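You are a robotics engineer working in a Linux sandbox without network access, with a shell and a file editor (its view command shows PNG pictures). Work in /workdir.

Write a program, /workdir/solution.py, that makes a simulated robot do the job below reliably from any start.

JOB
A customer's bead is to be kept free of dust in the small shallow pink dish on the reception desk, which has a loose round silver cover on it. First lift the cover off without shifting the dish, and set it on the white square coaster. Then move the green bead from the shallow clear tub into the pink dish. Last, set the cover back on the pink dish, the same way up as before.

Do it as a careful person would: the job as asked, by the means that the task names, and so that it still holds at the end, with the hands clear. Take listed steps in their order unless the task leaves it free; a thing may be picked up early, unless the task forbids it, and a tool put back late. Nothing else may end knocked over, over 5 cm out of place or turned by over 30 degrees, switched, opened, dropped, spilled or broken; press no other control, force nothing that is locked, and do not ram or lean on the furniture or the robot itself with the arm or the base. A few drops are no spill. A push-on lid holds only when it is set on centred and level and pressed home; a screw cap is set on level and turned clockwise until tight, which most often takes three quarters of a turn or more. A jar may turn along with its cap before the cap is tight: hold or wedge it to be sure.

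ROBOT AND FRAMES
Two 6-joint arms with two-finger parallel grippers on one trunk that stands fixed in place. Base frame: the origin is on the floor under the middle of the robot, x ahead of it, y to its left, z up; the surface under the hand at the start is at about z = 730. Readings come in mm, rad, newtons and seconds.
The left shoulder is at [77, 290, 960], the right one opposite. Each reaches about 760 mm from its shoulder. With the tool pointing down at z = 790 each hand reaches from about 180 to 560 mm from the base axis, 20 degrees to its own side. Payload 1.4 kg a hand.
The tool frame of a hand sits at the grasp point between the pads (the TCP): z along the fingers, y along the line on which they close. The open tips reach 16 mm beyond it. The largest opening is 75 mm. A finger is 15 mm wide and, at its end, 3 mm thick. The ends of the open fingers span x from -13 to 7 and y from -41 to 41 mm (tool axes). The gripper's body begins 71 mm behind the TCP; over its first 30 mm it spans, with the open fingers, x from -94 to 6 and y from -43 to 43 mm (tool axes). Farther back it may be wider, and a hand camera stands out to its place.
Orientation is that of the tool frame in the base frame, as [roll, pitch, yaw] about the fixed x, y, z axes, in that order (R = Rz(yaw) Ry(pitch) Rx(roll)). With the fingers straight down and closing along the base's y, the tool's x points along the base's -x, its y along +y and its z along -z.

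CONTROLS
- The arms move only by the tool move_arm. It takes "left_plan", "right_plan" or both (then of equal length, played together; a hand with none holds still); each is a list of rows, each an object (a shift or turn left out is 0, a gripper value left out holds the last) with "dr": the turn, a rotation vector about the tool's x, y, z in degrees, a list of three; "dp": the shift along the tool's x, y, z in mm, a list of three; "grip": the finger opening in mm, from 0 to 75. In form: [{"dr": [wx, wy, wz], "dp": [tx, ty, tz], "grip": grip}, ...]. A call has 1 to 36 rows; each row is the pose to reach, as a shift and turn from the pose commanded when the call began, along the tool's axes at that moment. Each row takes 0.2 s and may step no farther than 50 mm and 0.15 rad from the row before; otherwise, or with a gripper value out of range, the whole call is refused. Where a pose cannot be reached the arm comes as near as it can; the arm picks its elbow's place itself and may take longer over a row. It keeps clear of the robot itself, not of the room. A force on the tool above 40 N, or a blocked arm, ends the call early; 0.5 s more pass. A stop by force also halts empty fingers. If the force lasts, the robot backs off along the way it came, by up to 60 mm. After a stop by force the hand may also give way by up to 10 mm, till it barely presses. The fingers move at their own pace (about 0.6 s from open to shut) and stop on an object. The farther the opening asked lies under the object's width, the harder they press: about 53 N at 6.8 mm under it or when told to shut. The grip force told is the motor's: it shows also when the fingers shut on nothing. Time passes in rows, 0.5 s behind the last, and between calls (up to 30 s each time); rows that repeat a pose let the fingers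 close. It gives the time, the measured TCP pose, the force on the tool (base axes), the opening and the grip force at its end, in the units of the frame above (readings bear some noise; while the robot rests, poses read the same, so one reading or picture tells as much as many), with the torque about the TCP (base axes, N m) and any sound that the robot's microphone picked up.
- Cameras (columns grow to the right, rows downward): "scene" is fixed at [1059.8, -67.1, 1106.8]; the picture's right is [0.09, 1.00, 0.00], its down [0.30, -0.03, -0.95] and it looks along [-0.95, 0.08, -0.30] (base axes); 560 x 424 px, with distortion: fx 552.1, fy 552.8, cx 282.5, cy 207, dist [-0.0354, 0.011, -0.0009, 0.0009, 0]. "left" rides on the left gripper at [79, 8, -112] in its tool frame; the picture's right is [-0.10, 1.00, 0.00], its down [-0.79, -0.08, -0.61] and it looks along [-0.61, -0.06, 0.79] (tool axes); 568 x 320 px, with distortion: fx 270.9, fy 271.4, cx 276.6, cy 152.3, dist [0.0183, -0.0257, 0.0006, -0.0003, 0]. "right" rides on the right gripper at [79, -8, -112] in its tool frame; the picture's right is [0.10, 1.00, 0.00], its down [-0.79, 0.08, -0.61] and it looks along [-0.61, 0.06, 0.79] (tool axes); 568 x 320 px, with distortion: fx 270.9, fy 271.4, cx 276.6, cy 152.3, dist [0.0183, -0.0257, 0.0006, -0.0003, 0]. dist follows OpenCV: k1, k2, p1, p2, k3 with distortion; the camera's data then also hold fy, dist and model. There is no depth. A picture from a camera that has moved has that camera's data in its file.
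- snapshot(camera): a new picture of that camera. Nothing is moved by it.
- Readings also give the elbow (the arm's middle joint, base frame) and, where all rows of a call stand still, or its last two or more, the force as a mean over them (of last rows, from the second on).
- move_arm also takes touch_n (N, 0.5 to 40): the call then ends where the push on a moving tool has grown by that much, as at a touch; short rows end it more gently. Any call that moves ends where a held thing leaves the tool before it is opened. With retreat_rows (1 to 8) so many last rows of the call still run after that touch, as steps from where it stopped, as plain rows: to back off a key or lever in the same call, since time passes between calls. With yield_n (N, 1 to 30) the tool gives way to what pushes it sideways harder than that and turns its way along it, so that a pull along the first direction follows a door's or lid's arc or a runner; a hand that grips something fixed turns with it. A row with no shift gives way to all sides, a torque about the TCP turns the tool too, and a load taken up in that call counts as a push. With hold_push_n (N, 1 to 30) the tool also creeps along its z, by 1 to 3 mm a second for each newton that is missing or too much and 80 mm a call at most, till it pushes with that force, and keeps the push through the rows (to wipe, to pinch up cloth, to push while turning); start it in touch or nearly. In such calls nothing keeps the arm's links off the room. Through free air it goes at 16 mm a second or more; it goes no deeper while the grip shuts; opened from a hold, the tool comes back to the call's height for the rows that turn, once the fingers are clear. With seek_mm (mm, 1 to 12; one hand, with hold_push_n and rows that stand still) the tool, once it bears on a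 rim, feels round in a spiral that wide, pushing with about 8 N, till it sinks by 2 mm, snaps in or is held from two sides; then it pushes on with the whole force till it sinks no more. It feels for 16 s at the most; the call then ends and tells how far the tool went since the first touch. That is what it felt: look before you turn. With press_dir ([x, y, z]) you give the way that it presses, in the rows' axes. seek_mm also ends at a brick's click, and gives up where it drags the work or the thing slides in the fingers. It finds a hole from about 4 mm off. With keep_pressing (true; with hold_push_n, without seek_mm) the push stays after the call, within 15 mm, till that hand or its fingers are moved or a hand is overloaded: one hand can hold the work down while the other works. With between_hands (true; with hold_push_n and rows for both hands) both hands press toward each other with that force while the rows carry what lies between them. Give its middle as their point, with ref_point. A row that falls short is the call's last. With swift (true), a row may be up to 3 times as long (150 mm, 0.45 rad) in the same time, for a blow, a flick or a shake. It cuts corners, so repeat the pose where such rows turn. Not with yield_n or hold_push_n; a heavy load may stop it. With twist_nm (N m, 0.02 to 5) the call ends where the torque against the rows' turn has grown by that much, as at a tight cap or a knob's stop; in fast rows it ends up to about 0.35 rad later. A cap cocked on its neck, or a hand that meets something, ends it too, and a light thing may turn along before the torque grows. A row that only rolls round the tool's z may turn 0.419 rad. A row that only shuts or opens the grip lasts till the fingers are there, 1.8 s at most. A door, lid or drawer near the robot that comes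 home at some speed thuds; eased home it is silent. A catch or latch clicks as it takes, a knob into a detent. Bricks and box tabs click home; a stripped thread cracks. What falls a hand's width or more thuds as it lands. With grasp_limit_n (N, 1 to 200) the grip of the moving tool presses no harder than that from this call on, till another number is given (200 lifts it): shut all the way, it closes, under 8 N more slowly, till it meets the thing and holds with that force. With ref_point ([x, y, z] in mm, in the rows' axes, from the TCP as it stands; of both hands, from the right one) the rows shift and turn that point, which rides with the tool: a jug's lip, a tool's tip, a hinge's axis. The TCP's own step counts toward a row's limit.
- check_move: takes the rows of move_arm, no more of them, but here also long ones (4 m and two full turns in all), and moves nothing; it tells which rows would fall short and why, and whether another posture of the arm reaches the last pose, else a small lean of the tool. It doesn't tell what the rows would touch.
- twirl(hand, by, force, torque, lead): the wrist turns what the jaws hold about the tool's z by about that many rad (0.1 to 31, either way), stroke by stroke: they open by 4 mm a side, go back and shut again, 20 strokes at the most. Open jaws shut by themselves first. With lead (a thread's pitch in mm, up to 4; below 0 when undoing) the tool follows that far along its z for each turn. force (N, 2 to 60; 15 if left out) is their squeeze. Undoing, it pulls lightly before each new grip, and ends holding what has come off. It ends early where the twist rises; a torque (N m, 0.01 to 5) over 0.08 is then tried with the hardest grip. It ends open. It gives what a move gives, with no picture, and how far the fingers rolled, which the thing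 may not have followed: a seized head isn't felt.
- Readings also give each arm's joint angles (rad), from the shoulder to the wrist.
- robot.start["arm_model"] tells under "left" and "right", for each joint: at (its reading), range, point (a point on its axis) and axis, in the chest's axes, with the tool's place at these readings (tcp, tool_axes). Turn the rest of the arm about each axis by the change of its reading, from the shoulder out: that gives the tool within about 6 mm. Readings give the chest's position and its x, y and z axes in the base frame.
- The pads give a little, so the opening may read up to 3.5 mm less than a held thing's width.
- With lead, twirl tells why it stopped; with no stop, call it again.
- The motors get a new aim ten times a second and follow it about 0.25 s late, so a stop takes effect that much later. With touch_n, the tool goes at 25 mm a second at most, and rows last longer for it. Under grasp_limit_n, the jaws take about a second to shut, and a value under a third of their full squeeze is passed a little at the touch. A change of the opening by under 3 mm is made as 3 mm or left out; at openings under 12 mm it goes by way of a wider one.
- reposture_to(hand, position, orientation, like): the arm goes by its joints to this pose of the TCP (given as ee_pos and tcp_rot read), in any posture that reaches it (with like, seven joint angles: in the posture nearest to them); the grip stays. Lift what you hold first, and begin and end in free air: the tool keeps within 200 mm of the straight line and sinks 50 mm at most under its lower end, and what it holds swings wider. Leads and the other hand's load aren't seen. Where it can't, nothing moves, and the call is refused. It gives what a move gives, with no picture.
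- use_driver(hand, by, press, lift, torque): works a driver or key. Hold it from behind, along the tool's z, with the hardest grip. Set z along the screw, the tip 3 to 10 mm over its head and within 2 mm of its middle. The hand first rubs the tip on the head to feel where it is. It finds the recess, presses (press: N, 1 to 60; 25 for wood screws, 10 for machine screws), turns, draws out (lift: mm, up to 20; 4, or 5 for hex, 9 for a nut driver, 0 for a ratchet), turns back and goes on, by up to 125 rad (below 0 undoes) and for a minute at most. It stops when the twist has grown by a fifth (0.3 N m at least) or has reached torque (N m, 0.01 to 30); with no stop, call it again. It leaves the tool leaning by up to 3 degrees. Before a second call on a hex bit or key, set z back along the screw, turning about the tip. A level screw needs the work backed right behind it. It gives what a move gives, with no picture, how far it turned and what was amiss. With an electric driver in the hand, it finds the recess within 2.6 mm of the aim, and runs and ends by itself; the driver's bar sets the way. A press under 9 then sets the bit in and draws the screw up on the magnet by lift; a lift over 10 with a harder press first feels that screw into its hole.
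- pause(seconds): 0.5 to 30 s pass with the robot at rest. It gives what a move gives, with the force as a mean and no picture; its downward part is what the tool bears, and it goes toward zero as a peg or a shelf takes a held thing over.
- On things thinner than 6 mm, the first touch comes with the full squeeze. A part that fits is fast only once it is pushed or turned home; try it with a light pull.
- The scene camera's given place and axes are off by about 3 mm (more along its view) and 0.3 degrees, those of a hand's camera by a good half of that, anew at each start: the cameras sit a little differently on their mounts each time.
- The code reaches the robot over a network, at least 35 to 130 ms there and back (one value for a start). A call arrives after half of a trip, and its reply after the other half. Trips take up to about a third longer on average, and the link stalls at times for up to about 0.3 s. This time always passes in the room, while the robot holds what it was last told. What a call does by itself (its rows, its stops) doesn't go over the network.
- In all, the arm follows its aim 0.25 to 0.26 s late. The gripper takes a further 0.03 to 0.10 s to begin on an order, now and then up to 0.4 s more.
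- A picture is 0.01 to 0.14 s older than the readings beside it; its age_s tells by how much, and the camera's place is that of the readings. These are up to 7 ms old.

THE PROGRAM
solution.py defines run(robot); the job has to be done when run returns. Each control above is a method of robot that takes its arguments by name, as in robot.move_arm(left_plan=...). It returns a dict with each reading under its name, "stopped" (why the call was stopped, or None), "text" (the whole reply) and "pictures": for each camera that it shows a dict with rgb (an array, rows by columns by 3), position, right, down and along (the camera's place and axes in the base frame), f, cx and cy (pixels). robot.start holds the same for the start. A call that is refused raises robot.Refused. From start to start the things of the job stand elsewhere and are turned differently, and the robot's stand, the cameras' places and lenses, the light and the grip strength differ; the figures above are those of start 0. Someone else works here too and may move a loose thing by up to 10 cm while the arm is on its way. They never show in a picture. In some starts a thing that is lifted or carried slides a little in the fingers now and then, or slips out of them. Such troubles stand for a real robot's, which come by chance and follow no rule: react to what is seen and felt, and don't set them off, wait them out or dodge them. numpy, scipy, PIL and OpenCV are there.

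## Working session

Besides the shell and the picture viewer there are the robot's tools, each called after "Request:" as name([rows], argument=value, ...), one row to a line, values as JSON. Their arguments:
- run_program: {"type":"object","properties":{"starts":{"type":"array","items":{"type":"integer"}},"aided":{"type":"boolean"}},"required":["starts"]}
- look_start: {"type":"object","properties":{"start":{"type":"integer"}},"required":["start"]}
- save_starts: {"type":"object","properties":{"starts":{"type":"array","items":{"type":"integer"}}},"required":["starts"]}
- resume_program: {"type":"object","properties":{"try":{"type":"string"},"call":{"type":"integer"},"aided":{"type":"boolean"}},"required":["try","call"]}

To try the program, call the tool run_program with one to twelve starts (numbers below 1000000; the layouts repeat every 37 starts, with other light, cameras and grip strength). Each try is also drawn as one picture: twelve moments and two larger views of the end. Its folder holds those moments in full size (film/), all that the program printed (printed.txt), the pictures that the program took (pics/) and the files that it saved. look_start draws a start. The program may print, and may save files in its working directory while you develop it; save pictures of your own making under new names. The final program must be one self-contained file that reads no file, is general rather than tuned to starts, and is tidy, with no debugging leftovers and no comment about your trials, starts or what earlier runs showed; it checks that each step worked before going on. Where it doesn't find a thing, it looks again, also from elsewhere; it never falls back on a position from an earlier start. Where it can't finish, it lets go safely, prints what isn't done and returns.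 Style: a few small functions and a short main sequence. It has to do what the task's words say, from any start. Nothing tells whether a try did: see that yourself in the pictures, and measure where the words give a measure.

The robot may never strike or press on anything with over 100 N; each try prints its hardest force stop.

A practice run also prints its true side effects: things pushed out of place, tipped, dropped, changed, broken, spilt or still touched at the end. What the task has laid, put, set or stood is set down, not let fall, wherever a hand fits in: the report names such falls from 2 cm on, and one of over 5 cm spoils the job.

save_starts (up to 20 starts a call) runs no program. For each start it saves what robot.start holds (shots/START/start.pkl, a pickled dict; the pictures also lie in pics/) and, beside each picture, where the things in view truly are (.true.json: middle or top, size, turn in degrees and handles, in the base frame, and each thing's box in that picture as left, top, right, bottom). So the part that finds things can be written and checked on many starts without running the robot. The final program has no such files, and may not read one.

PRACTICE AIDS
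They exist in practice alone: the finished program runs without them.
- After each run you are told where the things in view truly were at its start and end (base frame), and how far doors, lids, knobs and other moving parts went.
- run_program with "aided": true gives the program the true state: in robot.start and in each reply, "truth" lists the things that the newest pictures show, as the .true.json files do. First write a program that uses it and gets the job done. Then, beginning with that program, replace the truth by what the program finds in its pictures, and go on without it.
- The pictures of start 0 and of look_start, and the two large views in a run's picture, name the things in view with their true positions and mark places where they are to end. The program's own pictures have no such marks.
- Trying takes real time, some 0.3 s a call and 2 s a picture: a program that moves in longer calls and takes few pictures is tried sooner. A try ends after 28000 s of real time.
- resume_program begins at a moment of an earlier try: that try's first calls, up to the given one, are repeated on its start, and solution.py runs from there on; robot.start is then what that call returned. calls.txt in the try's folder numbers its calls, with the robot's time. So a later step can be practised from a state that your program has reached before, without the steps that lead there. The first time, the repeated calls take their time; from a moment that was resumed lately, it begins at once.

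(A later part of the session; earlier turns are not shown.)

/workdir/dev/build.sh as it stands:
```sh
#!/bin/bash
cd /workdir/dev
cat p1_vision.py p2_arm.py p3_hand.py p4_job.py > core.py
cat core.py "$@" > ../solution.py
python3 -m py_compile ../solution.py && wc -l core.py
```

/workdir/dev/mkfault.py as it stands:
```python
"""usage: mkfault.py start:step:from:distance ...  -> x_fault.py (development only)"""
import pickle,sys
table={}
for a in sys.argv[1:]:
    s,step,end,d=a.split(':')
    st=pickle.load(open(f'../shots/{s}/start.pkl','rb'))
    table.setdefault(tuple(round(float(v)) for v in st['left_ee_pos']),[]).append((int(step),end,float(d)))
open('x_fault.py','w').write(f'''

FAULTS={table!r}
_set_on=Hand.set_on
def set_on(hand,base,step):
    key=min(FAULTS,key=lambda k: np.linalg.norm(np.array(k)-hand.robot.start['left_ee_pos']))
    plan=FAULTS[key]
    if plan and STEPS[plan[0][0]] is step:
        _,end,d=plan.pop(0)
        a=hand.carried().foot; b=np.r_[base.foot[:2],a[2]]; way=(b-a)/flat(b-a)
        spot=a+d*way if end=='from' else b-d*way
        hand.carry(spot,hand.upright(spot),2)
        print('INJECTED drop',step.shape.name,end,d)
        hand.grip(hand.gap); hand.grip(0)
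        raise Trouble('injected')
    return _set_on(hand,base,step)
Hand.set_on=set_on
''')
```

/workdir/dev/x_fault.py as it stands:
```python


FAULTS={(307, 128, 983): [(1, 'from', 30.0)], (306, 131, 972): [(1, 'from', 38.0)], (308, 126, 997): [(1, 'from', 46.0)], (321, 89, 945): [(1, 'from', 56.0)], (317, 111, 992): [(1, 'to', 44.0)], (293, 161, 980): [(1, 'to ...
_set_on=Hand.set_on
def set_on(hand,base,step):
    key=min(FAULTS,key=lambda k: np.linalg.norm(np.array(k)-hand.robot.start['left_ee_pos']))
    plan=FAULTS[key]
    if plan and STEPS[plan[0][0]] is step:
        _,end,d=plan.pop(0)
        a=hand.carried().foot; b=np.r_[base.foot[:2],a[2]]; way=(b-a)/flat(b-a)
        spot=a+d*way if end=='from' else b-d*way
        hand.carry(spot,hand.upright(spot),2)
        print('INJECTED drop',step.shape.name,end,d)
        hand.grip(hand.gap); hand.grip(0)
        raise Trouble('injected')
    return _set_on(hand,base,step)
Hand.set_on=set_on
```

```bash
cd /workdir/runs; for s in 5 7; do echo == $s; sed -n '/INJECTED/,/STEP moving the bead into the dish True/p' 015_start$s/debug.txt | grep -v "creep\|rise\|coaster\|cover" | cut -c1-175; done
```

```text
== 5
>>> INJECTED drop bead from 56.0
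  #51 grip 27 -> 27.0 [ 477.7 -170.8  789.3]
  #52 grip 0 -> 0.3 [ 477.  -170.6  789. ]
>>> While moving the bead into the dish: injected.
  #53 grip 0 -> 0.3 [ 476.9 -170.6  789. ]
  #54 grip 27 -> 27.3 [ 476.9 -171.   789. ]
STEP moving the bead into the dish False
      truth bead [ 490. -230.  734.  -90.    0.  742.] -> [ 458. -175.  730.  -33.   90.  738.]
  #57 snapshot scene
  #58 snapshot scene
  plan left pitch 15 z [ 2.3 -1.2 -9.7] y [ 4.2  9.1 -0.1]
  #60 snapshot left
  #62 snapshot scene
    dish: [439.9 -56.3 728.1] spin [ 0.  -0.   7.8] lean [-0.  -0.2] m1.00 s1.00  err [-10.1   3.7  -1.9]
  #63 snapshot scene
    bead: [ 465.  -172.1  734.5] spin [  0.    0.  -35.2] lean [-0.   0.1] m1.00 s1.00  err [7.  2.9 4.5]
  plan right pitch 18 z [ 1.8  2.5 -9.5] y [-8.2  5.8  0. ]
  #66 snapshot right
    dish: [451.8 -48.1 733.1] spin [-0.  -0.  -0.4] lean [-0.4 -2.3] m1.00 s1.00  err [ 1.8 11.9  3.1]
    dish: [451.7 -48.1 733. ] spin [-0.  -0.   0.6] lean [-0.4 -2.4] m1.00 s1.00  err [ 1.7 11.9  3. ]
    holds_bead False
  #68 snapshot right
    bead: [ 456.9 -170.8  737.5] spin [ -0.    0.  -30.6] lean [-1.  -2.1] m0.88 s1.00  err [-1.1  4.2  7.5]
  plan right pitch 18 z [ 1.6  2.7 -9.5] y [-8.6  5.1  0. ]
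  #69 grip 27 -> 26.7 [ 417.9 -186.8  829.9]
  #70 settle miss [-1.4 -0.   0.7]
      truth bead [ 458. -175.  730.  -33.   90.  738.] -> [ 541. -118.  730.  -31.   90.  738.]
  #71 snapshot right
    bead: none (r18)
>>> While moving the bead into the dish: the bead is not where it was.
STEP moving the bead into the dish False
  #75 snapshot left
  #78 snapshot left
  plan left pitch 18 z [ 2.8 -1.3 -9.5] y [4.6 8.9 0.2]
  #81 snapshot left
  #84 snapshot left
    dish: [438.8 -77.8 727. ] spin [0.  0.  3.7] lean [-0.1  1.4] m1.00 s1.00  err [-11.2 -17.8  -3. ]
  #87 snapshot left
    bead: [ 501.8 -119.8  734. ] spin [-0.   0.  48.9] lean [-1.7  0.4] m1.00 s1.00  err [-39.2  -1.8   4. ]
  plan right pitch 18 z [ 2.   2.3 -9.5] y [-7.5  6.6  0. ]
  #91 snapshot right
    dish: [450.9 -48.3 733.2] spin [-0.  -0.  -1.3] lean [-0.8 -2.3] m1.00 s1.00  err [ 0.9 11.7  3.2]
  #93 snapshot right
    dish: [452.1 -49.2 733.5] spin [-0. -0.  1.] lean [-0.4 -2.4] m1.00 s1.00  err [ 2.1 10.8  3.5]
    dish: [452.2 -49.2 733.5] spin [-0.  -0.   0.9] lean [-0.4 -2.4] m1.00 s1.00  err [ 2.2 10.8  3.5]
    holds_bead False
  #95 snapshot right
    bead: [ 537.  -110.1  738.4] spin [ -0.  -0. -30.] lean [-0.8 -2.4] m1.00 s1.00  err [-4.   7.9  8.4]
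  #97 snapshot right
    bead: [ 538.2 -113.7  739.6] spin [ -0.    0.  -28.8] lean [-0.9 -2.4] m1.00 s1.00  err [-2.8  4.3  9.6]
  plan right pitch 18 z [ 1.5  2.7 -9.5] y [-8.8  4.8  0. ]
  #98 grip 27 -> 26.7 [ 492.5 -126.5  831.4]
  #99 settle miss [-0.6 -0.3 -2.1]
  #100 snapshot right
    bead: [ 542.1 -116.5  739.7] spin [ -0.   -0.  -27.2] lean [-0.9 -2.3] m0.97 s1.00 handle-pinch [  3.3  -3.  -40.8] err [1.1 1.5 9.7]
  #101 settle miss [-0.2  0.2  1.3]
  #102 snapshot right
    bead: [ 542.1 -115.7  740.1] spin [ -0.   -0.  -27.3] lean [-1.  -2.3] m0.97 s1.00 handle-pinch [ -0.1   1.  -37.3] err [ 1.1  2.3 10.1]
  #104 settle miss [-0.5 -0.6  0.9]
  #105 snapshot right
    bead: [ 542.1 -112.9  736.2] spin [ -0.  -0. -28.] lean [-1.  -2.2] m0.97 s1.00 handle-pinch [-0.5  2.2 -2.9] err [1.1 5.1 6.2]
  #106 settle miss [-0.7 -0.6  0.5]
  #107 snapshot right
    bead: [ 542.9 -113.   735.8] spin [ -0.   -0.  -27.9] lean [-0.9 -2.2] m0.97 s1.00 handle-pinch [ 0.1 -0.7  0.1] err [1.9 5.  5.8]
  #108 grip 0 -> 15.1 [ 542.4 -112.1  746.4]
  #110 settle miss [0.3 0.1 2.5]
  #110 settle miss [0.4 0.2 0.5]
      truth bead [ 541. -118.  730.  -31.   90.  738.] -> [452. -56. 770. -55.  88. 778.]
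  #111 snapshot right
    bead: [452.  -47.6 776.7] spin [ -1.8   0.3 -54.4] lean [-0.5 -2.4] m0.59 s0.42 handle-pinch [0.5 0.8 0.1] err [0.  8.4 6.7]
    dish: [451.9 -50.6 735. ] spin [-0.  -0.  15.2] lean [-0.6 -2.5] m1.00 s0.83  err [1.9 9.4 5. ]
  #112 settle miss [ 0.5 -0.8  0.1]
      truth bead [452. -56. 770. -55.  88. 778.] -> [452. -58. 736. -55.  89. 744.]
  #113 snapshot right
    bead: none (r8)
    dish: [451.6 -50.9 735. ] spin [-0.  -0.  16.5] lean [-0.5 -2.5] m1.00 s0.75  err [1.6 9.1 5. ]
  #114 down [ 0.2 -1.2 -3.3] miss [-0.6 -1.1 -2.1]
  #115 grip 27 -> 27.3 [453.1 -49.9 751.9]
      truth bead [452. -58. 736. -55.  89. 744.] -> [453. -59. 734. -55.  90. 742.]
  #119 snapshot right
    dish: [452.5 -49.6 733.6] spin [-0.  -0.  12.1] lean [-0.6 -2.3] m1.00 s1.00  err [ 2.5 10.4  3.6]
    holds_bead True
STEP moving the bead into the dish True
== 7
>>> INJECTED drop bead to 33.0
  #50 grip 27 -> 27.4 [508.   15.1 790.6]
  #51 grip 0 -> 0.0 [508.1  14.9 790.6]
>>> While moving the bead into the dish: injected.
  #52 grip 0 -> 0.0 [508.1  14.9 790.7]
  #53 grip 27 -> 27.0 [508.   15.1 790.7]
STEP moving the bead into the dish False
  #56 snapshot scene
  #57 snapshot scene
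  plan left pitch 15 z [ 2.6 -0.4 -9.7] y [1.9 9.8 0.1]
  #59 snapshot left
  #61 snapshot scene
    dish: [490.8  40.9 727.7] spin [ 0.  -0.  -7.4] lean [-0.  -0.3] m1.00 s1.00  err [-9.2  0.9 -2.3]
  #62 snapshot scene
    bead: [568.3   7.5 734.9] spin [  0.    0.  -11.5] lean [0.  0.1] m1.00 s1.00  err [ 28.3 137.5   0.9]
  plan left pitch 30 z [ 4.9 -1.  -8.7] y [2.  9.8 0. ]
  #64 snapshot left
    dish: [500.7  39.6 729.9] spin [-0.   0.   8.7] lean [-2.   1.1] m1.00 s1.00  err [ 0.7 -0.4 -0.1]
    dish: [500.7  39.6 729.9] spin [-0.   0.  19.9] lean [-2.   1.1] m1.00 s1.00  err [ 0.7 -0.4 -0.1]
    holds_bead False
  #66 snapshot left
    bead: [557.3   6.5 734.3] spin [ 0.   0.  -2.5] lean [-2.   1.1] m1.00 s1.00  err [ 17.3 136.5   0.3]
  plan left pitch 30 z [ 5.  -0.2 -8.7] y [ 0.4 10.   0. ]
  #67 grip 27 -> 26.6 [526.7  31.8 831.9]
  #69 settle miss [ 0.3 -1.6  0.5]
      truth bead [ 540. -130.  734.  -90.    0.  742.] -> [ 592.  -76.  730. -107.  180.  738.]
  #70 snapshot left
    bead: none (r18)
>>> While moving the bead into the dish: the bead is not where it was.
STEP moving the bead into the dish False
  #74 snapshot left
  #77 snapshot left
  plan left pitch 18 z [ 3.1 -0.5 -9.5] y [1.9 9.8 0. ]
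  #81 snapshot left
  #84 snapshot left
    dish: [510.8  40.2 728.3] spin [-0.  -0.  -0.9] lean [-1.8  1.4] m1.00 s1.00  err [10.8  0.2 -1.7]
  #87 snapshot left
    bead: [592.1 -68.1 734.1] spin [  0.  -0. -10.] lean [-2.1  0.6] m1.00 s1.00  err [0.1 7.9 4.1]
  plan right pitch 33 z [ 5.4 -0.9 -8.4] y [1.7 9.8 0. ]
  #91 snapshot right
    dish: [500.7  47.8 733.1] spin [-0. -0. -2.] lean [-1.4 -1.9] m1.00 s1.00  err [0.7 7.8 3.1]
    dish: [500.8  47.8 733.2] spin [-0.  -0.  -1.3] lean [-1.4 -1.9] m1.00 s1.00  err [0.8 7.8 3.2]
    holds_bead False
  #93 snapshot right
    bead: [586.7 -70.5 739.6] spin [ -0.    0.  -15.5] lean [-1.8 -1.7] m1.00 s1.00  err [-5.3  5.5  9.6]
  plan right pitch 33 z [ 5.2 -1.5 -8.4] y [ 2.7  9.6 -0. ]
  #94 grip 27 -> 26.6 [547.2 -88.  828.9]
  #95 settle miss [ 1.   0.8 -1.3]
  #96 snapshot right
    bead: [586.7 -70.1 739. ] spin [ -0.    0.  -16.1] lean [-2.1 -1.4] m1.00 s1.00 handle-pinch [  1.    1.2 -40.4] err [-5.3  5.9  9. ]
  #100 settle miss [1.3 0.7 1.7]
      truth tub [ 544. -134.  730.  -90.    0.  749.] -> [ 541. -142.  730.  -91.    0.  749.]
  #101 snapshot right
    bead: [586.7 -68.  737.6] spin [ -0.    0.  -13.2] lean [-1.7 -1.5] m1.00 s0.79 handle-pinch [1.2 2.9 0.3] err [-5.3  8.   7.6]
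  #103 settle miss [-0.4  0.5  0.4]
  #104 snapshot right
    bead: [586.7 -68.3 738. ] spin [ -0.    0.  -14.7] lean [-1.7 -1.4] m1.00 s1.00 handle-pinch [-0.4  0.3  0.7] err [-5.3  7.7  8. ]
  #105 grip 0 -> 15.2 [586.8 -68.4 748.1]
  #107 settle miss [0.6 2.  1.1]
  #107 settle miss [ 0.6  2.  -0.9]
      truth bead [ 592.  -76.  730. -107.  180.  738.] -> [502.  41. 770. -51. 179. 778.]
  #108 snapshot right
    bead: [500.9  46.3 777.6] spin [ 1.3 -0.6 39. ] lean [-1.3 -1.9] m1.00 s0.45 handle-pinch [0.7 0.5 0.4] err [-1.1  5.3  7.6]
    dish: [500.8  46.5 735.4] spin [ 0.  -0.  -4.3] lean [-1.2 -2.2] m1.00 s0.90  err [0.8 6.5 5.4]
  #109 settle miss [0.4 1.2 1. ]
      truth bead [502.  41. 770. -51. 179. 778.] -> [502.  42. 735. -51. 179. 744.]
  #110 snapshot right
    bead: none (r8)
    dish: [500.8  45.9 735.7] spin [ 0. -0.  0.] lean [-0.9 -2.5] m1.00 s0.77  err [0.8 5.9 5.7]
  #111 down [ 0.4  0.9 -2.1] miss [ 0.1 -0.3 -1.1]
  #112 grip 27 -> 27.4 [500.8  46.4 752.3]
  #116 snapshot right
    dish: [501.7  47.5 733.7] spin [ 0. -0. -7.] lean [-1.4 -1.8] m1.00 s1.00  err [1.7 7.5 3.7]
    holds_bead True
STEP moving the bead into the dish True
```

```bash
cd /workdir/dev; python3 mkfault.py 1:0:from:14 1:1:from:18 3:0:from:28 3:1:from:23 11:0:from:44 12:0:from:62 14:0:to:48 15:2:to:14 16:2:to:28 17:2:to:44 19:2:to:60 20:2:from:45; ./build.sh p9_debug.py x_fault.py; head -3 x_fault.py
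```

```text
801 core.py


FAULTS={(357, 170, 944): [(0, 'from', 14.0), (1, 'from', 18.0)], (263, 76, 999): [(0, 'from', 28.0), (1, 'from', 23.0)], (346, 192, 944): [(0, 'from', 44.0)], (254, 98, 1015): [(0, 'from', 62.0)], (267, 53, 991): [(0, 'to', 48.0)], (299, 148, 1010): [(2, 'to', 14.0)], (316, 111, 944): [(2, 'to', 28.0)], (366, 147, 944): [(2, 'to', 44.0)], (296, 157, 997): [(2, 'to', 60.0)], (366, 142, 944): [(2, 'from', 45.0)]}
```

Request:
run_program(starts=[1,3,11,12,14,15,16,17,19,20], aided=true)

```text
start 1: the program ran to its end; ended at 306 s after 158 calls; force stops 0; side effects: none; picture: runs/016_start1/film.png
truly, at the start (base frame, mm): plug middle [500.0, -10.0, 766.0], turned -90.0 degrees; blank coaster middle [477.0, 164.0, 732.0], turned 5.0 degrees; letter bead middle [540.0, -180.0, 742.0], turned -90.0 degrees; resin mould middle [500.0, -10.0, 741.0], turned -90.0 degrees; lidded tub middle [544.0, -184.0, 749.0], turned -90.0 degrees; price stand middle [570.0, -323.0, 880.0], turned -178.0 degrees; craft case lid middle [548.0, 469.0, 791.0], turned to -0.0 degrees (shut 0.0, open 115.0); craft case middle [548.0, 469.0, 755.0], turned -58.0 degrees; drink flask lid middle [762.0, 207.0, 878.0], turned -90.0 degrees; lid middle [709.0, -234.0, 993.0], turned -90.0 degrees; drink flask middle [762.0, 207.0, 793.0], turned -90.0 degrees; water bottle middle [709.0, -234.0, 864.0], turned -90.0 degrees
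truly, at the end (base frame, mm): plug middle [500.0, -11.0, 766.0], turned -85.0 degrees; blank coaster middle [477.0, 164.0, 732.0], turned 5.0 degrees; resin mould middle [500.0, -10.0, 741.0], turned -88.0 degrees; price stand middle [570.0, -323.0, 880.0], turned -178.0 degrees; lidded tub middle [544.0, -184.0, 749.0], turned -90.0 degrees; craft case lid middle [548.0, 469.0, 791.0], turned to -0.0 degrees (shut 0.0, open 115.0); craft case middle [548.0, 469.0, 755.0], turned -58.0 degrees; lid middle [709.0, -234.0, 993.0], turned -90.0 degrees; water bottle middle [709.0, -234.0, 864.0], turned -90.0 degrees
truly, parts that move: craft case lid turns from 0 (shut) to 115 (open) degrees: -0 at the start, -0 to -0 on the way, -0 at the end
INJECTED drop cover from 14.0
While setting the cover on the coaster: injected.
INJECTED drop bead from 18.0
While moving the bead into the dish: injected.
Done: the bead lies in the dish and the cover is back on it.

start 3: the program ran to its end; ended at 385 s after 192 calls; force stops 0; side effects: none; picture: runs/016_start3/film.png
truly, at the start (base frame, mm): plug middle [500.0, -10.0, 766.0], turned -90.0 degrees; blank coaster middle [552.0, 128.0, 732.0], turned -152.0 degrees; letter bead middle [540.0, -180.0, 742.0], turned -90.0 degrees; resin mould middle [500.0, -10.0, 741.0], turned -90.0 degrees; lidded tub middle [544.0, -184.0, 749.0], turned -90.0 degrees; price stand middle [570.0, -323.0, 880.0], turned -178.0 degrees; block frame middle [400.0, -487.0, 1120.0], turned -98.0 degrees; lid middle [709.0, -234.0, 993.0], turned -90.0 degrees; water bottle middle [709.0, -234.0, 864.0], turned -90.0 degrees
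truly, at the end (base frame, mm): plug middle [500.0, -11.0, 766.0], turned -75.0 degrees; blank coaster middle [552.0, 129.0, 732.0], turned -152.0 degrees; resin mould middle [500.0, -12.0, 741.0], turned -89.0 degrees; price stand middle [570.0, -323.0, 880.0], turned -178.0 degrees; block frame middle [400.0, -487.0, 1120.0], turned -98.0 degrees; lidded tub middle [531.0, -166.0, 749.0], turned -87.0 degrees; craft case lid middle [548.0, 469.0, 791.0], turned to -0.0 degrees (shut 0.0, open 115.0); craft case middle [548.0, 469.0, 755.0], turned -58.0 degrees; lid middle [709.0, -234.0, 993.0], turned -90.0 degrees; water bottle middle [709.0, -234.0, 864.0], turned -90.0 degrees
truly, parts that move: craft case lid turns from 0 (shut) to 115 (open) degrees: -0 at the start, -0 to -0 on the way, -0 at the end
INJECTED drop cover from 28.0
While setting the cover on the coaster: injected.
INJECTED drop bead from 23.0
While moving the bead into the dish: injected.
Done: the bead lies in the dish and the cover is back on it.

start 11: the program ran to its end; ended at 241 s after 121 calls; force stops 0; side effects: none; picture: runs/016_start11/film.png
truly, at the start (base frame, mm): plug middle [500.0, 40.0, 766.0], turned -90.0 degrees; blank coaster middle [482.0, 237.0, 732.0], turned -31.0 degrees; letter bead middle [540.0, -130.0, 742.0], turned -90.0 degrees; resin mould middle [500.0, 40.0, 741.0], turned -90.0 degrees; lidded tub middle [544.0, -134.0, 749.0], turned -90.0 degrees; price stand middle [570.0, -273.0, 880.0], turned -178.0 degrees; block frame middle [400.0, -437.0, 1120.0], turned -98.0 degrees; craft case lid middle [548.0, 519.0, 791.0], turned to -0.0 degrees (shut 0.0, open 115.0); drink flask lid middle [762.0, 257.0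, 878.0], turned -90.0 degrees; craft case middle [548.0, 519.0, 755.0], turned -58.0 degrees; drink flask middle [762.0, 257.0, 793.0], turned -90.0 degrees
truly, at the end (base frame, mm): plug middle [502.0, 37.0, 766.0], turned -92.0 degrees; blank coaster middle [482.0, 237.0, 732.0], turned -31.0 degrees; resin mould middle [500.0, 38.0, 741.0], turned -89.0 degrees; block frame middle [400.0, -437.0, 1120.0], turned -98.0 degrees; price stand middle [570.0, -273.0, 880.0], turned -178.0 degrees; lidded tub middle [544.0, -134.0, 749.0], turned -90.0 degrees; craft case lid middle [548.0, 519.0, 791.0], turned to -0.0 degrees (shut 0.0, open 115.0); craft case middle [548.0, 519.0, 755.0], turned -58.0 degrees; water bottle middle [709.0, -184.0, 864.0], turned -90.0 degrees
truly, parts that move: craft case lid turns from 0 (shut) to 115 (open) degrees: -0 at the start, -0 to -0 on the way, -0 at the end
INJECTED drop cover from 44.0
While setting the cover on the coaster: injected.
Done: the bead lies in the dish and the cover is back on it.

start 12: the program ran to its end; ended at 240 s after 126 calls; force stops 0; side effects: none; picture: runs/016_start12/film.png
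truly, at the start (base frame, mm): plug middle [500.0, -10.0, 766.0], turned -90.0 degrees; blank coaster middle [598.0, 156.0, 732.0], turned -39.0 degrees; letter bead middle [540.0, -180.0, 742.0], turned -90.0 degrees; resin mould middle [500.0, -10.0, 741.0], turned -90.0 degrees; lidded tub middle [544.0, -184.0, 749.0], turned -90.0 degrees; price stand middle [570.0, -323.0, 880.0], turned -178.0 degrees; block frame middle [400.0, -487.0, 1120.0], turned -98.0 degrees; lid middle [709.0, -234.0, 993.0], turned -90.0 degrees; water bottle middle [709.0, -234.0, 864.0], turned -90.0 degrees
truly, at the end (base frame, mm): plug middle [497.0, -13.0, 766.0], turned -95.0 degrees; blank coaster middle [598.0, 156.0, 732.0], turned -39.0 degrees; resin mould middle [498.0, -14.0, 741.0], turned -91.0 degrees; price stand middle [570.0, -323.0, 880.0], turned -178.0 degrees; block frame middle [400.0, -487.0, 1120.0], turned -98.0 degrees; lidded tub middle [544.0, -184.0, 749.0], turned -90.0 degrees; craft case lid middle [548.0, 469.0, 791.0], turned to -0.0 degrees (shut 0.0, open 115.0); craft case middle [548.0, 469.0, 755.0], turned -58.0 degrees; lid middle [709.0, -234.0, 993.0], turned -90.0 degrees; water bottle middle [709.0, -234.0, 864.0], turned -90.0 degrees
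truly, parts that move: craft case lid turns from 0 (shut) to 115 (open) degrees: -0 at the start, -0 to -0 on the way, -0 at the end
INJECTED drop cover from 62.0
While setting the cover on the coaster: injected.
Done: the bead lies in the dish and the cover is back on it.

start 14: the program ran to its end; ended at 242 s after 125 calls; force stops 0; side effects: none; picture: runs/016_start14/film.png
truly, at the start (base frame, mm): plug middle [450.0, -60.0, 766.0], turned -90.0 degrees; blank coaster middle [495.0, 123.0, 732.0], turned -98.0 degrees; letter bead middle [490.0, -230.0, 742.0], turned -90.0 degrees; resin mould middle [450.0, -60.0, 741.0], turned -90.0 degrees; lidded tub middle [494.0, -234.0, 749.0], turned -90.0 degrees; price stand middle [520.0, -373.0, 880.0], turned -178.0 degrees; lid middle [659.0, -284.0, 993.0], turned -90.0 degrees; water bottle middle [659.0, -284.0, 864.0], turned -90.0 degrees; block frame middle [350.0, -537.0, 1120.0], turned -98.0 degrees; mobile phone middle [686.0, -133.0, 734.0], turned 10.0 degrees
truly, at the end (base frame, mm): plug middle [450.0, -58.0, 766.0], turned -81.0 degrees; blank coaster middle [495.0, 124.0, 732.0], turned -99.0 degrees; resin mould middle [450.0, -60.0, 741.0], turned -90.0 degrees; price stand middle [520.0, -373.0, 880.0], turned -178.0 degrees; lidded tub middle [494.0, -234.0, 749.0], turned -90.0 degrees; craft case lid middle [498.0, 419.0, 791.0], turned to -0.0 degrees (shut 0.0, open 115.0); block frame middle [350.0, -537.0, 1120.0], turned -98.0 degrees; craft case middle [498.0, 419.0, 755.0], turned -58.0 degrees; lid middle [659.0, -284.0, 993.0], turned -90.0 degrees; water bottle middle [659.0, -284.0, 864.0], turned -90.0 degrees; drink flask lid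 middle [712.0, 157.0, 878.0], turned -90.0 degrees
truly, parts that move: craft case lid turns from 0 (shut) to 115 (open) degrees: -0 at the start, -0 to -0 on the way, -0 at the end
INJECTED drop cover to 48.0
While setting the cover on the coaster: injected.
Done: the bead lies in the dish and the cover is back on it.

start 15: the program ran to its end; ended at 297 s after 152 calls; force stops 0; side effects: none; picture: runs/016_start15/film.png
truly, at the start (base frame, mm): plug middle [450.0, -10.0, 766.0], turned -90.0 degrees; blank coaster middle [346.0, 121.0, 732.0], turned -15.0 degrees; letter bead middle [490.0, -180.0, 742.0], turned -90.0 degrees; resin mould middle [450.0, -10.0, 741.0], turned -90.0 degrees; lidded tub middle [494.0, -184.0, 749.0], turned -90.0 degrees; price stand middle [520.0, -323.0, 880.0], turned -178.0 degrees; water bottle middle [659.0, -234.0, 864.0], turned -90.0 degrees; block frame middle [350.0, -487.0, 1120.0], turned -98.0 degrees; drink flask lid middle [712.0, 207.0, 878.0], turned -90.0 degrees; craft case lid middle [498.0, 469.0, 791.0], turned to -0.0 degrees (shut 0.0, open 115.0); mobile phone middle [686.0, -83.0, 734.0], turned 10.0 degrees
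truly, at the end (base frame, mm): plug middle [451.0, -10.0, 766.0], turned -78.0 degrees; blank coaster middle [346.0, 121.0, 732.0], turned -15.0 degrees; resin mould middle [450.0, -10.0, 741.0], turned -90.0 degrees; price stand middle [520.0, -323.0, 880.0], turned -178.0 degrees; lidded tub middle [494.0, -184.0, 749.0], turned -90.0 degrees; block frame middle [350.0, -487.0, 1120.0], turned -98.0 degrees; craft case lid middle [498.0, 469.0, 791.0], turned to -0.0 degrees (shut 0.0, open 115.0); craft case middle [498.0, 469.0, 755.0], turned -58.0 degrees; water bottle middle [659.0, -234.0, 864.0], turned -90.0 degrees; drink flask lid middle [712.0, 207.0, 878.0], turned -90.0 degrees
truly, parts that move: craft case lid turns from 0 (shut) to 115 (open) degrees: -0 at the start, -0 to -0 on the way, -0 at the end
INJECTED drop cover to 14.0
While setting the cover back on the dish: injected.
Done: the bead lies in the dish and the cover is back on it.

start 16: the program ran to its end; ended at 312 s after 166 calls; force stops 0; side effects: none; picture: runs/016_start16/film.png
truly, at the start (base frame, mm): plug middle [500.0, -60.0, 766.0], turned -90.0 degrees; blank coaster middle [414.0, 107.0, 732.0], turned 120.0 degrees; letter bead middle [540.0, -230.0, 742.0], turned -90.0 degrees; resin mould middle [500.0, -60.0, 741.0], turned -90.0 degrees; lidded tub middle [544.0, -234.0, 749.0], turned -90.0 degrees; price stand middle [570.0, -373.0, 880.0], turned -178.0 degrees; block frame middle [400.0, -537.0, 1120.0], turned -98.0 degrees; craft case lid middle [548.0, 419.0, 791.0], turned to -0.0 degrees (shut 0.0, open 115.0); craft case middle [548.0, 419.0, 755.0], turned -58.0 degrees
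truly, at the end (base frame, mm): plug middle [502.0, -60.0, 766.0], turned -125.0 degrees; blank coaster middle [413.0, 108.0, 732.0], turned 120.0 degrees; letter bead middle [503.0, -58.0, 742.0], turned -67.0 degrees; resin mould middle [500.0, -61.0, 741.0], turned -90.0 degrees; price stand middle [570.0, -373.0, 880.0], turned -178.0 degrees; lidded tub middle [544.0, -234.0, 749.0], turned -90.0 degrees; craft case lid middle [548.0, 419.0, 791.0], turned to -0.0 degrees (shut 0.0, open 115.0); block frame middle [400.0, -537.0, 1120.0], turned -98.0 degrees; craft case middle [548.0, 419.0, 755.0], turned -58.0 degrees; lid middle [709.0, -284.0, 993.0], turned -90.0 degrees; water bottle middle [709.0, -284.0, 864.0], turned -90.0 degrees
truly, parts that move: craft case lid turns from 0 (shut) to 115 (open) degrees: -0 at the start, -0 to -0 on the way, -0 at the end
INJECTED drop cover to 28.0
While setting the cover back on the dish: injected.
Done: the bead lies in the dish and the cover is back on it.

start 17: the program ran to its end; ended at 364 s after 192 calls; force stops 0; side effects: none; picture: runs/016_start17/film.png
truly, at the start (base frame, mm): plug middle [450.0, -10.0, 766.0], turned -90.0 degrees; blank coaster middle [543.0, 171.0, 732.0], turned -100.0 degrees; letter bead middle [490.0, -180.0, 742.0], turned -90.0 degrees; resin mould middle [450.0, -10.0, 741.0], turned -90.0 degrees; price stand middle [520.0, -323.0, 880.0], turned -178.0 degrees; lidded tub middle [494.0, -184.0, 749.0], turned -90.0 degrees; lid middle [659.0, -234.0, 993.0], turned -90.0 degrees; water bottle middle [659.0, -234.0, 864.0], turned -90.0 degrees; drink flask lid middle [712.0, 207.0, 878.0], turned -90.0 degrees; craft case lid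 middle [498.0, 469.0, 791.0], turned to -0.0 degrees (shut 0.0, open 115.0); drink flask middle [712.0, 207.0, 793.0], turned -90.0 degrees; craft case middle [498.0, 469.0, 755.0], turned -58.0 degrees; mobile phone middle [686.0, -83.0, 734.0], turned 10.0 degrees
truly, at the end (base frame, mm): plug middle [450.0, -10.0, 766.0], turned -90.0 degrees; blank coaster middle [543.0, 171.0, 732.0], turned -100.0 degrees; resin mould middle [450.0, -10.0, 741.0], turned -91.0 degrees; price stand middle [520.0, -323.0, 880.0], turned -178.0 degrees; lidded tub middle [494.0, -184.0, 749.0], turned -90.0 degrees; craft case lid middle [498.0, 469.0, 791.0], turned to -0.0 degrees (shut 0.0, open 115.0); craft case middle [498.0, 469.0, 755.0], turned -58.0 degrees; lid middle [659.0, -234.0, 993.0], turned -90.0 degrees; water bottle middle [659.0, -234.0, 864.0], turned -90.0 degrees; drink flask lid middle [712.0, 207.0, 878.0], turned -90.0 degrees
truly, parts that move: craft case lid turns from 0 (shut) to 115 (open) degrees: -0 at the start, -0 to -0 on the way, -0 at the end
INJECTED drop cover to 44.0
While setting the cover back on the dish: injected.
While setting the cover on the coaster: the cover is not in its place.
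Done: the bead lies in the dish and the cover is back on it.

start 19: the program ran to its end; ended at 289 s after 156 calls; force stops 0; side effects: none; picture: runs/016_start19/film.png
truly, at the start (base frame, mm): plug middle [450.0, -10.0, 766.0], turned -90.0 degrees; blank coaster middle [450.0, 169.0, 732.0], turned -138.0 degrees; letter bead middle [490.0, -180.0, 742.0], turned -90.0 degrees; resin mould middle [450.0, -10.0, 741.0], turned -90.0 degrees; lidded tub middle [494.0, -184.0, 749.0], turned -90.0 degrees; price stand middle [520.0, -323.0, 880.0], turned -178.0 degrees; lid middle [659.0, -234.0, 993.0], turned -90.0 degrees; water bottle middle [659.0, -234.0, 864.0], turned -90.0 degrees; mobile phone middle [686.0, -83.0, 734.0], turned 10.0 degrees; craft case lid middle [498.0, 469.0, 791.0], turned to -0.0 degrees (shut 0.0, open 115.0); drink flask lid middle [712.0, 207.0, 878.0], turned -90.0 degrees
truly, at the end (base frame, mm): plug middle [451.0, -17.0, 766.0], turned -99.0 degrees; blank coaster middle [450.0, 169.0, 732.0], turned -138.0 degrees; resin mould middle [450.0, -16.0, 741.0], turned -90.0 degrees; price stand middle [520.0, -323.0, 880.0], turned -178.0 degrees; lidded tub middle [494.0, -184.0, 749.0], turned -90.0 degrees; craft case lid middle [498.0, 469.0, 791.0], turned to -0.0 degrees (shut 0.0, open 115.0); craft case middle [498.0, 469.0, 755.0], turned -58.0 degrees; lid middle [659.0, -234.0, 993.0], turned -90.0 degrees; water bottle middle [659.0, -234.0, 864.0], turned -90.0 degrees; drink flask lid middle [712.0, 207.0, 878.0], turned -90.0 degrees
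truly, parts that move: craft case lid turns from 0 (shut) to 115 (open) degrees: -0 at the start, -0 to -0 on the way, -0 at the end
INJECTED drop cover to 60.0
While setting the cover back on the dish: injected.
Done: the bead lies in the dish and the cover is back on it.

start 20: the program ran to its end; ended at 320 s after 174 calls; force stops 0; side effects: none; picture: runs/016_start20/film.png
truly, at the start (base frame, mm): plug middle [450.0, -10.0, 766.0], turned -90.0 degrees; blank coaster middle [551.0, 79.0, 732.0], turned -97.0 degrees; letter bead middle [490.0, -180.0, 742.0], turned -90.0 degrees; resin mould middle [450.0, -10.0, 741.0], turned -90.0 degrees; price stand middle [520.0, -323.0, 880.0], turned -178.0 degrees; lidded tub middle [494.0, -184.0, 749.0], turned -90.0 degrees; block frame middle [350.0, -487.0, 1120.0], turned -98.0 degrees; lid middle [659.0, -234.0, 993.0], turned -90.0 degrees; water bottle middle [659.0, -234.0, 864.0], turned -90.0 degrees; drink flask lid middle [712.0, 207.0, 878.0], turned -90.0 degrees; craft case lid middle [498.0, 469.0, 791.0], turned to -0.0 degrees (shut 0.0, open 115.0); drink flask middle [712.0, 207.0, 793.0], turned -90.0 degrees; craft case middle [498.0, 469.0, 755.0], turned -58.0 degrees; mobile phone middle [686.0, -83.0, 734.0], turned 10.0 degrees
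truly, at the end (base frame, mm): plug middle [449.0, -10.0, 766.0], turned -123.0 degrees; blank coaster middle [551.0, 80.0, 732.0], turned -97.0 degrees; resin mould middle [450.0, -10.0, 741.0], turned -90.0 degrees; price stand middle [520.0, -323.0, 880.0], turned -178.0 degrees; lidded tub middle [494.0, -184.0, 749.0], turned -90.0 degrees; block frame middle [350.0, -487.0, 1120.0], turned -98.0 degrees; craft case lid middle [498.0, 469.0, 791.0], turned to -0.0 degrees (shut 0.0, open 115.0); craft case middle [498.0, 469.0, 755.0], turned -58.0 degrees; lid middle [659.0, -234.0, 993.0], turned -90.0 degrees; water bottle middle [659.0, -234.0, 864.0], turned -90.0 degrees; drink flask lid middle [712.0, 207.0, 878.0], turned -90.0 degrees
truly, parts that move: craft case lid turns from 0 (shut) to 115 (open) degrees: -0 at the start, -0 to -0 on the way, -0 at the end
INJECTED drop cover from 45.0
While setting the cover back on the dish: injected.
Done: the bead lies in the dish and the cover is back on it.
```

```bash
cd /workdir/runs; echo == 3; sed -n '/INJECTED drop bead/,/STEP moving the bead into the dish True/p' 016_start3/debug.txt | grep -v "creep\|rise\|coaster\|cover\|snapshot" | cut -c1-175; for s in 17 19; do echo == $s; sed -n '/INJECTED/,/STEP setting the cover on the coaster True/p' 016_start$s/debug.txt | grep -v "creep\|rise\|snapshot" | cut -c1-175; done
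```

```text
== 3
>>> INJECTED drop bead from 23.0
  #72 grip 27 -> 27.2 [ 532.1 -155.5  786.4]
  #73 grip 0 -> 0.0 [ 531.  -155.9  784.8]
>>> While moving the bead into the dish: injected.
  #74 grip 0 -> 0.0 [ 531.  -155.9  784.9]
  #75 grip 27 -> 27.0 [ 531.  -155.7  784.9]
STEP moving the bead into the dish False
      truth bead [ 540. -180.  734.  -90.    0.  742.] -> [ 535. -157.  734.  -75.    0.  742.]
  plan left pitch 30 z [ 5.1  0.3 -8.6] y [3.1 9.2 2.2]
  plan left pitch 19 z [ 3.1 -1.  -9.4] y [3.3 9.4 0.1]
  #88 grip 40 -> 39.8 [496.1 143.5 827.3]
  #89 settle miss [-1.5  0.7 -0.5]
  #91 settle miss [1.1 0.6 0.8]
  #95 settle miss [-0.5 -0.7 -0.6]
  #97 grip 0 -> 19.5 [551.4 125.8 757.6]
  #99 settle miss [ 0.6 -1.5  1.6]
  #100 settle miss [ 0.2 -0.1  1.4]
  #102 settle miss [ 0.9  0.3 -0.1]
  #104 down [-0.6 -1.7 -4.7] miss [-0.3 -0.8  0.2]
  #105 grip 40 -> 39.7 [551.5 125.9 756.8]
    dish: [509.7 -17.8 729.5] spin [-0.  -0.  -3.9] lean [-1.5  0.6] m1.00 s1.00  err [ 9.7 -5.8 -0.5]
    bead: [ 529.9 -151.   736.2] spin [-0.  0. 11.] lean [-2.5 -0.4] m1.00 s1.00  err [-5.1  6.   2.2]
  plan right pitch 18 z [ 3.   0.6 -9.5] y [-1.9  9.8 -0. ]
    dish: [501.5  -8.  732.5] spin [0. 0. 3.] lean [1.7 0.4] m1.00 s1.00  err [1.5 4.  2.5]
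    dish: [501.5  -8.  732.5] spin [0.  0.  2.6] lean [1.7 0.4] m1.00 s1.00  err [1.5 4.  2.5]
    holds_bead False
    bead: [ 532.8 -156.3  739.8] spin [-0.  -0.  11.2] lean [ 1.6 -0.4] m0.96 s1.00  err [-2.2  0.7  5.8]
  plan right pitch 18 z [ 3.   0.6 -9.5] y [-1.9  9.8 -0. ]
  #122 grip 27 -> 27.0 [ 483.4 -164.5  828. ]
  #123 settle miss [ 0.7 -1.2  2.6]
    bead: [ 532.1 -156.8  742.2] spin [-0.  -0.  13.5] lean [ 1.8 -0.1] m1.00 s1.00 handle-pinch [ -0.1  -1.7 -32.7] err [-2.9  0.2  8.2]
  #126 settle miss [0.6 0.7 1.2]
    bead: [ 531.8 -157.3  742.5] spin [-0.  -0.  13.4] lean [ 1.7 -0.1] m1.00 s1.00 handle-pinch [  0.4   0.2 -36.2] err [-3.2 -0.3  8.5]
  #129 settle miss [-0.8  0.5 -0. ]
      truth bead [ 535. -157.  734.  -75.    0.  742.] -> [ 533. -154.  734.  -75.    0.  742.]
      truth tub [ 544. -184.  730.  -90.    0.  749.] -> [ 541. -179.  730.  -88.    0.  749.]
    bead: [ 530.  -153.2  740.4] spin [-0.  -0.  13.2] lean [ 1.8 -0.1] m0.94 s0.78 handle-pinch [-2.6  4.6 -2.1] err [-3.   0.8  6.4]
  #132 settle miss [-0.5 -0.   0.4]
      truth bead [ 533. -154.  734.  -75.    0.  742.] -> [ 529. -151.  734.  -76.    0.  742.]
      truth tub [ 541. -179.  730.  -88.    0.  749.] -> [ 537. -173.  730.  -88.    0.  749.]
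    bead: [ 526.5 -149.3  740. ] spin [-0.  -0.  13.1] lean [ 1.8 -0. ] m0.94 s0.76 handle-pinch [-4.1  3.9  0. ] err [-2.5  1.7  6. ]
  #136 settle miss [0.6 0.2 0.1]
      truth bead [ 529. -151.  734.  -76.    0.  742.] -> [ 526. -148.  734.  -75.    0.  742.]
      truth tub [ 537. -173.  730.  -88.    0.  749.] -> [ 534. -170.  730.  -87.    0.  749.]
    bead: [ 523.7 -146.7  739.8] spin [ 0.  -0.  13.2] lean [1.8 0. ] m0.94 s0.82 handle-pinch [-2.2  2.8 -0. ] err [-2.3  1.3  5.8]
  #139 settle miss [-0.1 -0.3 -0.2]
      truth bead [ 526. -148.  734.  -75.    0.  742.] -> [ 524. -145.  734.  -75.    0.  742.]
      truth tub [ 534. -170.  730.  -87.    0.  749.] -> [ 532. -167.  730.  -87.    0.  749.]
    bead: [ 521.5 -144.   740. ] spin [ 0.   0.  13.9] lean [2.  0.1] m0.97 s0.85 handle-pinch [-2.2  2.4  0. ] err [-2.5  1.   6. ]
  #141 settle miss [-0.7  0.4 -0.1]
    bead: [ 520.4 -142.4  739.7] spin [ 0.   0.  13.3] lean [1.9 0. ] m1.00 s0.90 handle-pinch [-1.8  2.  -0.4] err [-2.6  1.6  5.7]
  #143 grip 0 -> 15.4 [ 522.2 -143.7  751.4]
  #145 settle miss [ 0.9 -0.1 -0.3]
  #145 settle miss [ 0.8 -0.1 -2.2]
      truth bead [ 523. -144.  734.  -75.    0.  742.] -> [505. -13. 771. -69.   0. 779.]
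    bead: [503.4  -8.7 777.3] spin [-0.  -0.  18.7] lean [1.7 0.4] m0.68 s0.49 handle-pinch [ 0.8  0.3 -2.1] err [-1.6  4.3  6.3]
    dish: [499.8  -6.9 734.5] spin [0.  0.  2.1] lean [1.8 0.6] m1.00 s0.85  err [-0.2  5.1  4.5]
  #147 settle miss [ 1.1  0.5 -0.5]
      truth bead [505. -13. 771. -69.   0. 779.] -> [502. -11. 770. -69.   1. 779.]
    bead: [499.8  -6.7 777.7] spin [ 0.7  0.7 19. ] lean [1.7 0.4] m0.68 s0.47 handle-pinch [ 0.3 -0.1 -1.6] err [-2.2  4.3  7.7]
    dish: [499.6  -6.8 734.5] spin [0. 0. 2.] lean [1.8 0.5] m1.00 s0.83  err [-0.4  5.2  4.5]
  #149 settle miss [ 0.7 -0.7  1.1]
      truth bead [502. -11. 770. -69.   1. 779.] -> [502.  -9. 734. -69.   0. 742.]
    bead: [499.6  -6.4 742.2] spin [ 0.1 -0.2 18.9] lean [1.7 0.4] m0.53 s0.47 handle-pinch [-0.3 -1.1 -0.5] err [-2.4  2.6  8.2]
    dish: [499.9  -7.6 734.7] spin [ 0.   0.  -0.7] lean [1.9 0.3] m1.00 s0.75  err [-0.1  4.4  4.7]
  #151 down [ 0.3 -0.6 -2.5] miss [-0.7 -1.5 -2.4]
  #152 grip 27 -> 27.4 [501.2  -4.7 753.5]
    dish: [501.8  -9.1 732.9] spin [0.  0.  1.5] lean [1.7 0.5] m1.00 s1.00  err [1.8 2.9 2.9]
    holds_bead True
STEP moving the bead into the dish True
== 17
>>> INJECTED drop cover to 44.0
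  #91 grip 40 -> 39.8 [472.1  26.2 794.6]
  #92 grip 0 -> 0.0 [472.5  26.  793.5]
>>> While setting the cover back on the dish: injected.
  #93 grip 0 -> 0.0 [472.5  26.1 793.5]
  #94 grip 40 -> 40.0 [472.1  25.9 794.4]
STEP setting the cover back on the dish False
      truth cover [543. 171. 734. -71.   0. 747.] -> [478.  22. 721. -75.  37. 761.]
    coaster: [540.1 172.2 730.3] spin [ 0.   0.  79.5] lean [0.  0.3] m1.00 s1.00  err [-2.9  1.2  0.3]
    cover: none (r60)
    cover: none (r60)
    cover(leaning): [456.6  17.4 749. ] spin [-18.8  31.9  71.3] lean [ 0. -0.] m0.61 s0.81  err [-21.4  -4.6  28. ]
  plan left pitch 42 z [ 0.5 -6.7 -7.4] y [ 5.1  6.5 -5.5]
    coaster: [544.4 170.9 729.5] spin [-0.  -0.  80.7] lean [0.9 0. ] m1.00 s1.00  err [ 1.4 -0.1 -0.5]
    cover: none (r24)
    covers False
    cover: none (r42)
    cover(leaning): [473.8  14.  749.7] spin [-14.7  35.5  54.7] lean [ 0.8 -0.5] m0.75 s0.80  err [-4.2 -8.  28.7]
  plan left pitch 39 z [-1.1 -6.2 -7.7] y [ 4.4  6.7 -6. ]
  #104 grip 40 -> 40.0 [417.3  44.7 827.9]
  #105 settle miss [-0.9  0.1  0.8]
    cover(leaning): [471.2  11.1 749.2] spin [-12.1  36.9  58.2] lean [ 1.  -0.2] m0.72 s0.93 handle-pinch [-11.3 -13.4 -17.4] err [ -6.8 -10.9  28.2]
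  #107 settle miss [ 1.2 -0.6 -1.9]
    cover(leaning): [470.9  11.2 749.4] spin [-12.2  36.8  56.8] lean [ 0.9 -0.3] m0.75 s0.92 handle-pinch [ -7.3 -10.9 -19.4] err [ -7.1 -10.8  28.4]
  #112 settle miss [-1.1  0.2 -1.9]
    cover(leaning): [472.5   9.9 748.1] spin [-13.5  37.5  57.6] lean [ 0.8 -0.3] m0.65 s0.78 handle-pinch [ 0.3 -0.5 -3.4] err [ -5.5 -12.1  27.1]
  #117 settle miss [ 0.5  0.2 -0.4]
    cover(leaning): [472.2   9.9 748.6] spin [-14.1  36.7  55.2] lean [ 0.9 -0.3] m0.66 s0.76 handle-pinch [0.1 0.  0.2] err [ -5.8 -12.1  27.6]
  #119 grip 0 -> 19.5 [479.7  20.5 766.6]
  #121 settle miss [ 2.3 -0.2  2.1]
  #122 settle miss [2.5 1.2 1.9]
      truth cover [478.  22. 721. -75.  37. 761.] -> [538. 173. 754. -65.   0. 768.]
    cover(leaning): [539.3 169.7 754.1] spin [ 0.4  0.4 74.1] lean [0.9 0. ] m0.71 s0.69 handle-pinch [-1.   0.3  0.3] err [ 1.3 -3.3  0.1]
    coaster: [544.3 168.6 730.1] spin [-0.  -0.  80.7] lean [ 1.  -0.1] m1.00 s0.61  err [ 1.3 -2.4  0.1]
  #124 settle miss [ 1.3 -0.2  3. ]
      truth cover [538. 173. 754. -65.   0. 768.] -> [541. 171. 754. -65.   0. 768.]
    cover(leaning): [542.8 168.9 753.2] spin [ 0.6  0.3 73. ] lean [0.9 0. ] m0.71 s0.69 handle-pinch [-1.   0.3  0.3] err [ 1.8 -2.1 -0.8]
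    coaster: [543.8 168.7 729.5] spin [ 0.  -0.  80.6] lean [1.1 0.2] m1.00 s0.56  err [ 0.8 -2.3 -0.5]
  #126 settle miss [ 0.1 -0.5  0.5]
      truth cover [541. 171. 754. -65.   0. 768.] -> [542. 172. 737. -65.   0. 751.]
    cover(leaning): [543.7 169.2 736.5] spin [ 0.6 -0.  73. ] lean [0.9 0. ] m0.67 s0.69 handle-pinch [-0.8  0.2  0.2] err [ 1.7 -2.8 -0.5]
    coaster: [544.3 168.1 729.7] spin [ 0.  -0.  80.7] lean [1.2 0. ] m1.00 s0.73  err [ 1.3 -2.9 -0.3]
  #128 down [ 0.2 -1.8 -2.7] miss [-0.1 -0.4 -1.1]
  #129 grip 40 -> 39.4 [545.8 167.4 756.5]
      truth cover [542. 172. 737. -65.   0. 751.] -> [542. 171. 734. -65.   0. 747.]
    cover: none (r24)
    covers False
>>> While setting the cover on the coaster: the cover is not in its place.
STEP setting the cover on the coaster False
    coaster: [545.6 175.1 730.2] spin [-0.   0.  80.8] lean [ 0.5 -0.3] m1.00 s1.00  err [2.6 4.1 0.2]
    cover: none (r60)
    cover: [542.5 173.8 733.7] spin [-0.7 -0.5  6.8] lean [ 0.7 -0.4] m0.58 s0.83  err [ 0.5  2.8 -0.3]
  plan left pitch 19 z [ 3.1 -0.9 -9.5] y [ 2.5  9.7 -0.1]
    coaster: [544.5 170.3 728.9] spin [ 0.  -0.  80.7] lean [1.  0.1] m1.00 s1.00  err [ 1.5 -0.7 -1.1]
    cover: [541.  170.4 733. ] spin [ 0.1 -1.5 -7.8] lean [ 0.9 -0.4] m0.71 s0.97  err [-1.  -0.6 -1. ]
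    coaster: [544.5 170.3 728.9] spin [ 0.  -0.  80.7] lean [1.  0.1] m1.00 s1.00  err [ 1.5 -0.7 -1.1]
    covers True
STEP setting the cover on the coaster True
== 19
>>> INJECTED drop cover to 60.0
  #86 grip 40 -> 39.8 [451.5  43.  798.1]
  #87 grip 0 -> 0.0 [451.7  43.  798.5]
>>> While setting the cover back on the dish: injected.
  #88 grip 0 -> 0.0 [451.7  42.9 798.5]
  #89 grip 40 -> 40.0 [451.7  42.8 798.3]
STEP setting the cover back on the dish False
      truth cover [452. 168. 734. -73.   0. 747.] -> [450.  42. 729. -90.  23. 756.]
      truth bead [453.  -8. 734. -55.   0. 742.] -> [453. -13. 734. -54.   0. 742.]
      truth dish [450. -10. 730. -90.   0. 741.] -> [450. -16. 730. -90.   0. 741.]
    coaster: [448.5 168.4 730.4] spin [-0.   0.  41.9] lean [-0.1  0.1] m1.00 s1.00  err [-1.5 -0.6  0.4]
    cover: none (r60)
    cover: none (r60)
    cover(leaning): [450.1  34.2 747.9] spin [-17.6  19.7  66.4] lean [-0.  -0.1] m0.74 s0.80  err [ 0.1 -7.8 18.9]
  plan left pitch 35 z [ 1.6 -5.5 -8.2] y [ 5.4  7.4 -4. ]
    coaster: [451.4 164.5 730.9] spin [ 0.   0.  39.6] lean [ 0.7 -1.3] m1.00 s1.00  err [ 1.4 -4.5  0.9]
    cover: none (r24)
    covers False
    cover: none (r42)
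    cover(leaning): [450.9  28.7 745.5] spin [-17.7  18.4  79.7] lean [ 0.6 -1. ] m0.78 s1.00  err [  0.9 -13.3  16.5]
  plan left pitch 36 z [ 2.2 -5.4 -8.1] y [ 5.6  7.5 -3.5]
  #99 grip 40 -> 40.0 [410.2  62.  829.5]
  #100 settle miss [ 0.1 -1.6  1.4]
    cover(leaning): [452.   31.5 745. ] spin [-18.7  18.8  83.1] lean [ 0.3 -1.5] m0.76 s0.95 handle-pinch [ -0.1  -7.3 -19.4] err [  2.  -10.5  16. ]
  #103 settle miss [-0.2  0.5 -0.8]
    cover(leaning): [451.6  30.  744.7] spin [-17.6  19.1  84.2] lean [ 0.3 -1.4] m0.73 s0.76 handle-pinch [-0.3 -1.2 -0.9] err [  1.6 -12.   15.7]
  #105 settle miss [-0.5 -0.2  0.1]
    cover(leaning): [452.3  30.4 745.1] spin [-17.8  18.7  82.2] lean [ 0.3 -1.5] m0.76 s0.76 handle-pinch [0.2 0.3 0.5] err [  2.3 -11.6  16.1]
  #107 grip 0 -> 19.8 [452.9  39.  764.5]
  #109 settle miss [ 3.4 -1.8  2.7]
  #110 settle miss [ 0.7 -2.   1.6]
      truth cover [450.  42. 729. -90.  23. 756.] -> [447. 169. 754. -75.   1. 768.]
    cover(leaning): [449.4 167.  756.2] spin [  0.5   0.3 100.2] lean [ 0.6 -1.3] m0.82 s0.69 handle-pinch [-0.9  0.5  1.6] err [ 2.4 -2.   2.2]
    coaster: [452.  166.7 731.8] spin [-0.   0.  39.7] lean [ 0.5 -1.4] m1.00 s0.58  err [ 2.  -2.3  1.8]
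  #112 settle miss [0.9 0.2 2. ]
      truth cover [447. 169. 754. -75.   1. 768.] -> [449. 169. 735. -75.   1. 749.]
    cover(leaning): [451.  166.5 737.2] spin [  0.5   0.5 111.2] lean [ 0.6 -1.3] m0.84 s0.68 handle-pinch [-0.9  0.5  1.6] err [ 2.  -2.5  2.2]
    coaster: [451.6 166.3 732.2] spin [-0.  -0.  39.6] lean [ 0.6 -1.5] m1.00 s0.76  err [ 1.6 -2.7  2.2]
  #113 settle miss [ 0.4 -0.1  2.5]
    cover(leaning): [451.  166.5 737.2] spin [  0.5   0.4 110.5] lean [ 0.7 -1.3] m0.85 s0.69 handle-pinch [-0.9  0.5  1.6] err [ 2.  -2.5  2.2]
    coaster: [451.6 166.3 732.2] spin [-0.  -0.  39.6] lean [ 0.6 -1.5] m1.00 s0.76  err [ 1.6 -2.7  2.2]
  #115 down [ 0.4 -0.4 -1.4] miss [-1.1  0.3 -0.2]
  #116 grip 40 -> 39.8 [453.5 165.4 756.3]
      truth cover [449. 169. 735. -75.   1. 749.] -> [451. 169. 734. -75.   0. 747.]
    cover: [450.3 164.8 735.3] spin [ 0.2 -1.5 -0.5] lean [ 0.7 -1.6] m0.79 s0.97  err [-0.7 -4.2  1.3]
    coaster: [451.4 165.  731.3] spin [-0.  -0.  39.7] lean [ 0.6 -1.4] m1.00 s1.00  err [ 1.4 -4.   1.3]
    covers True
STEP setting the cover on the coaster True
```

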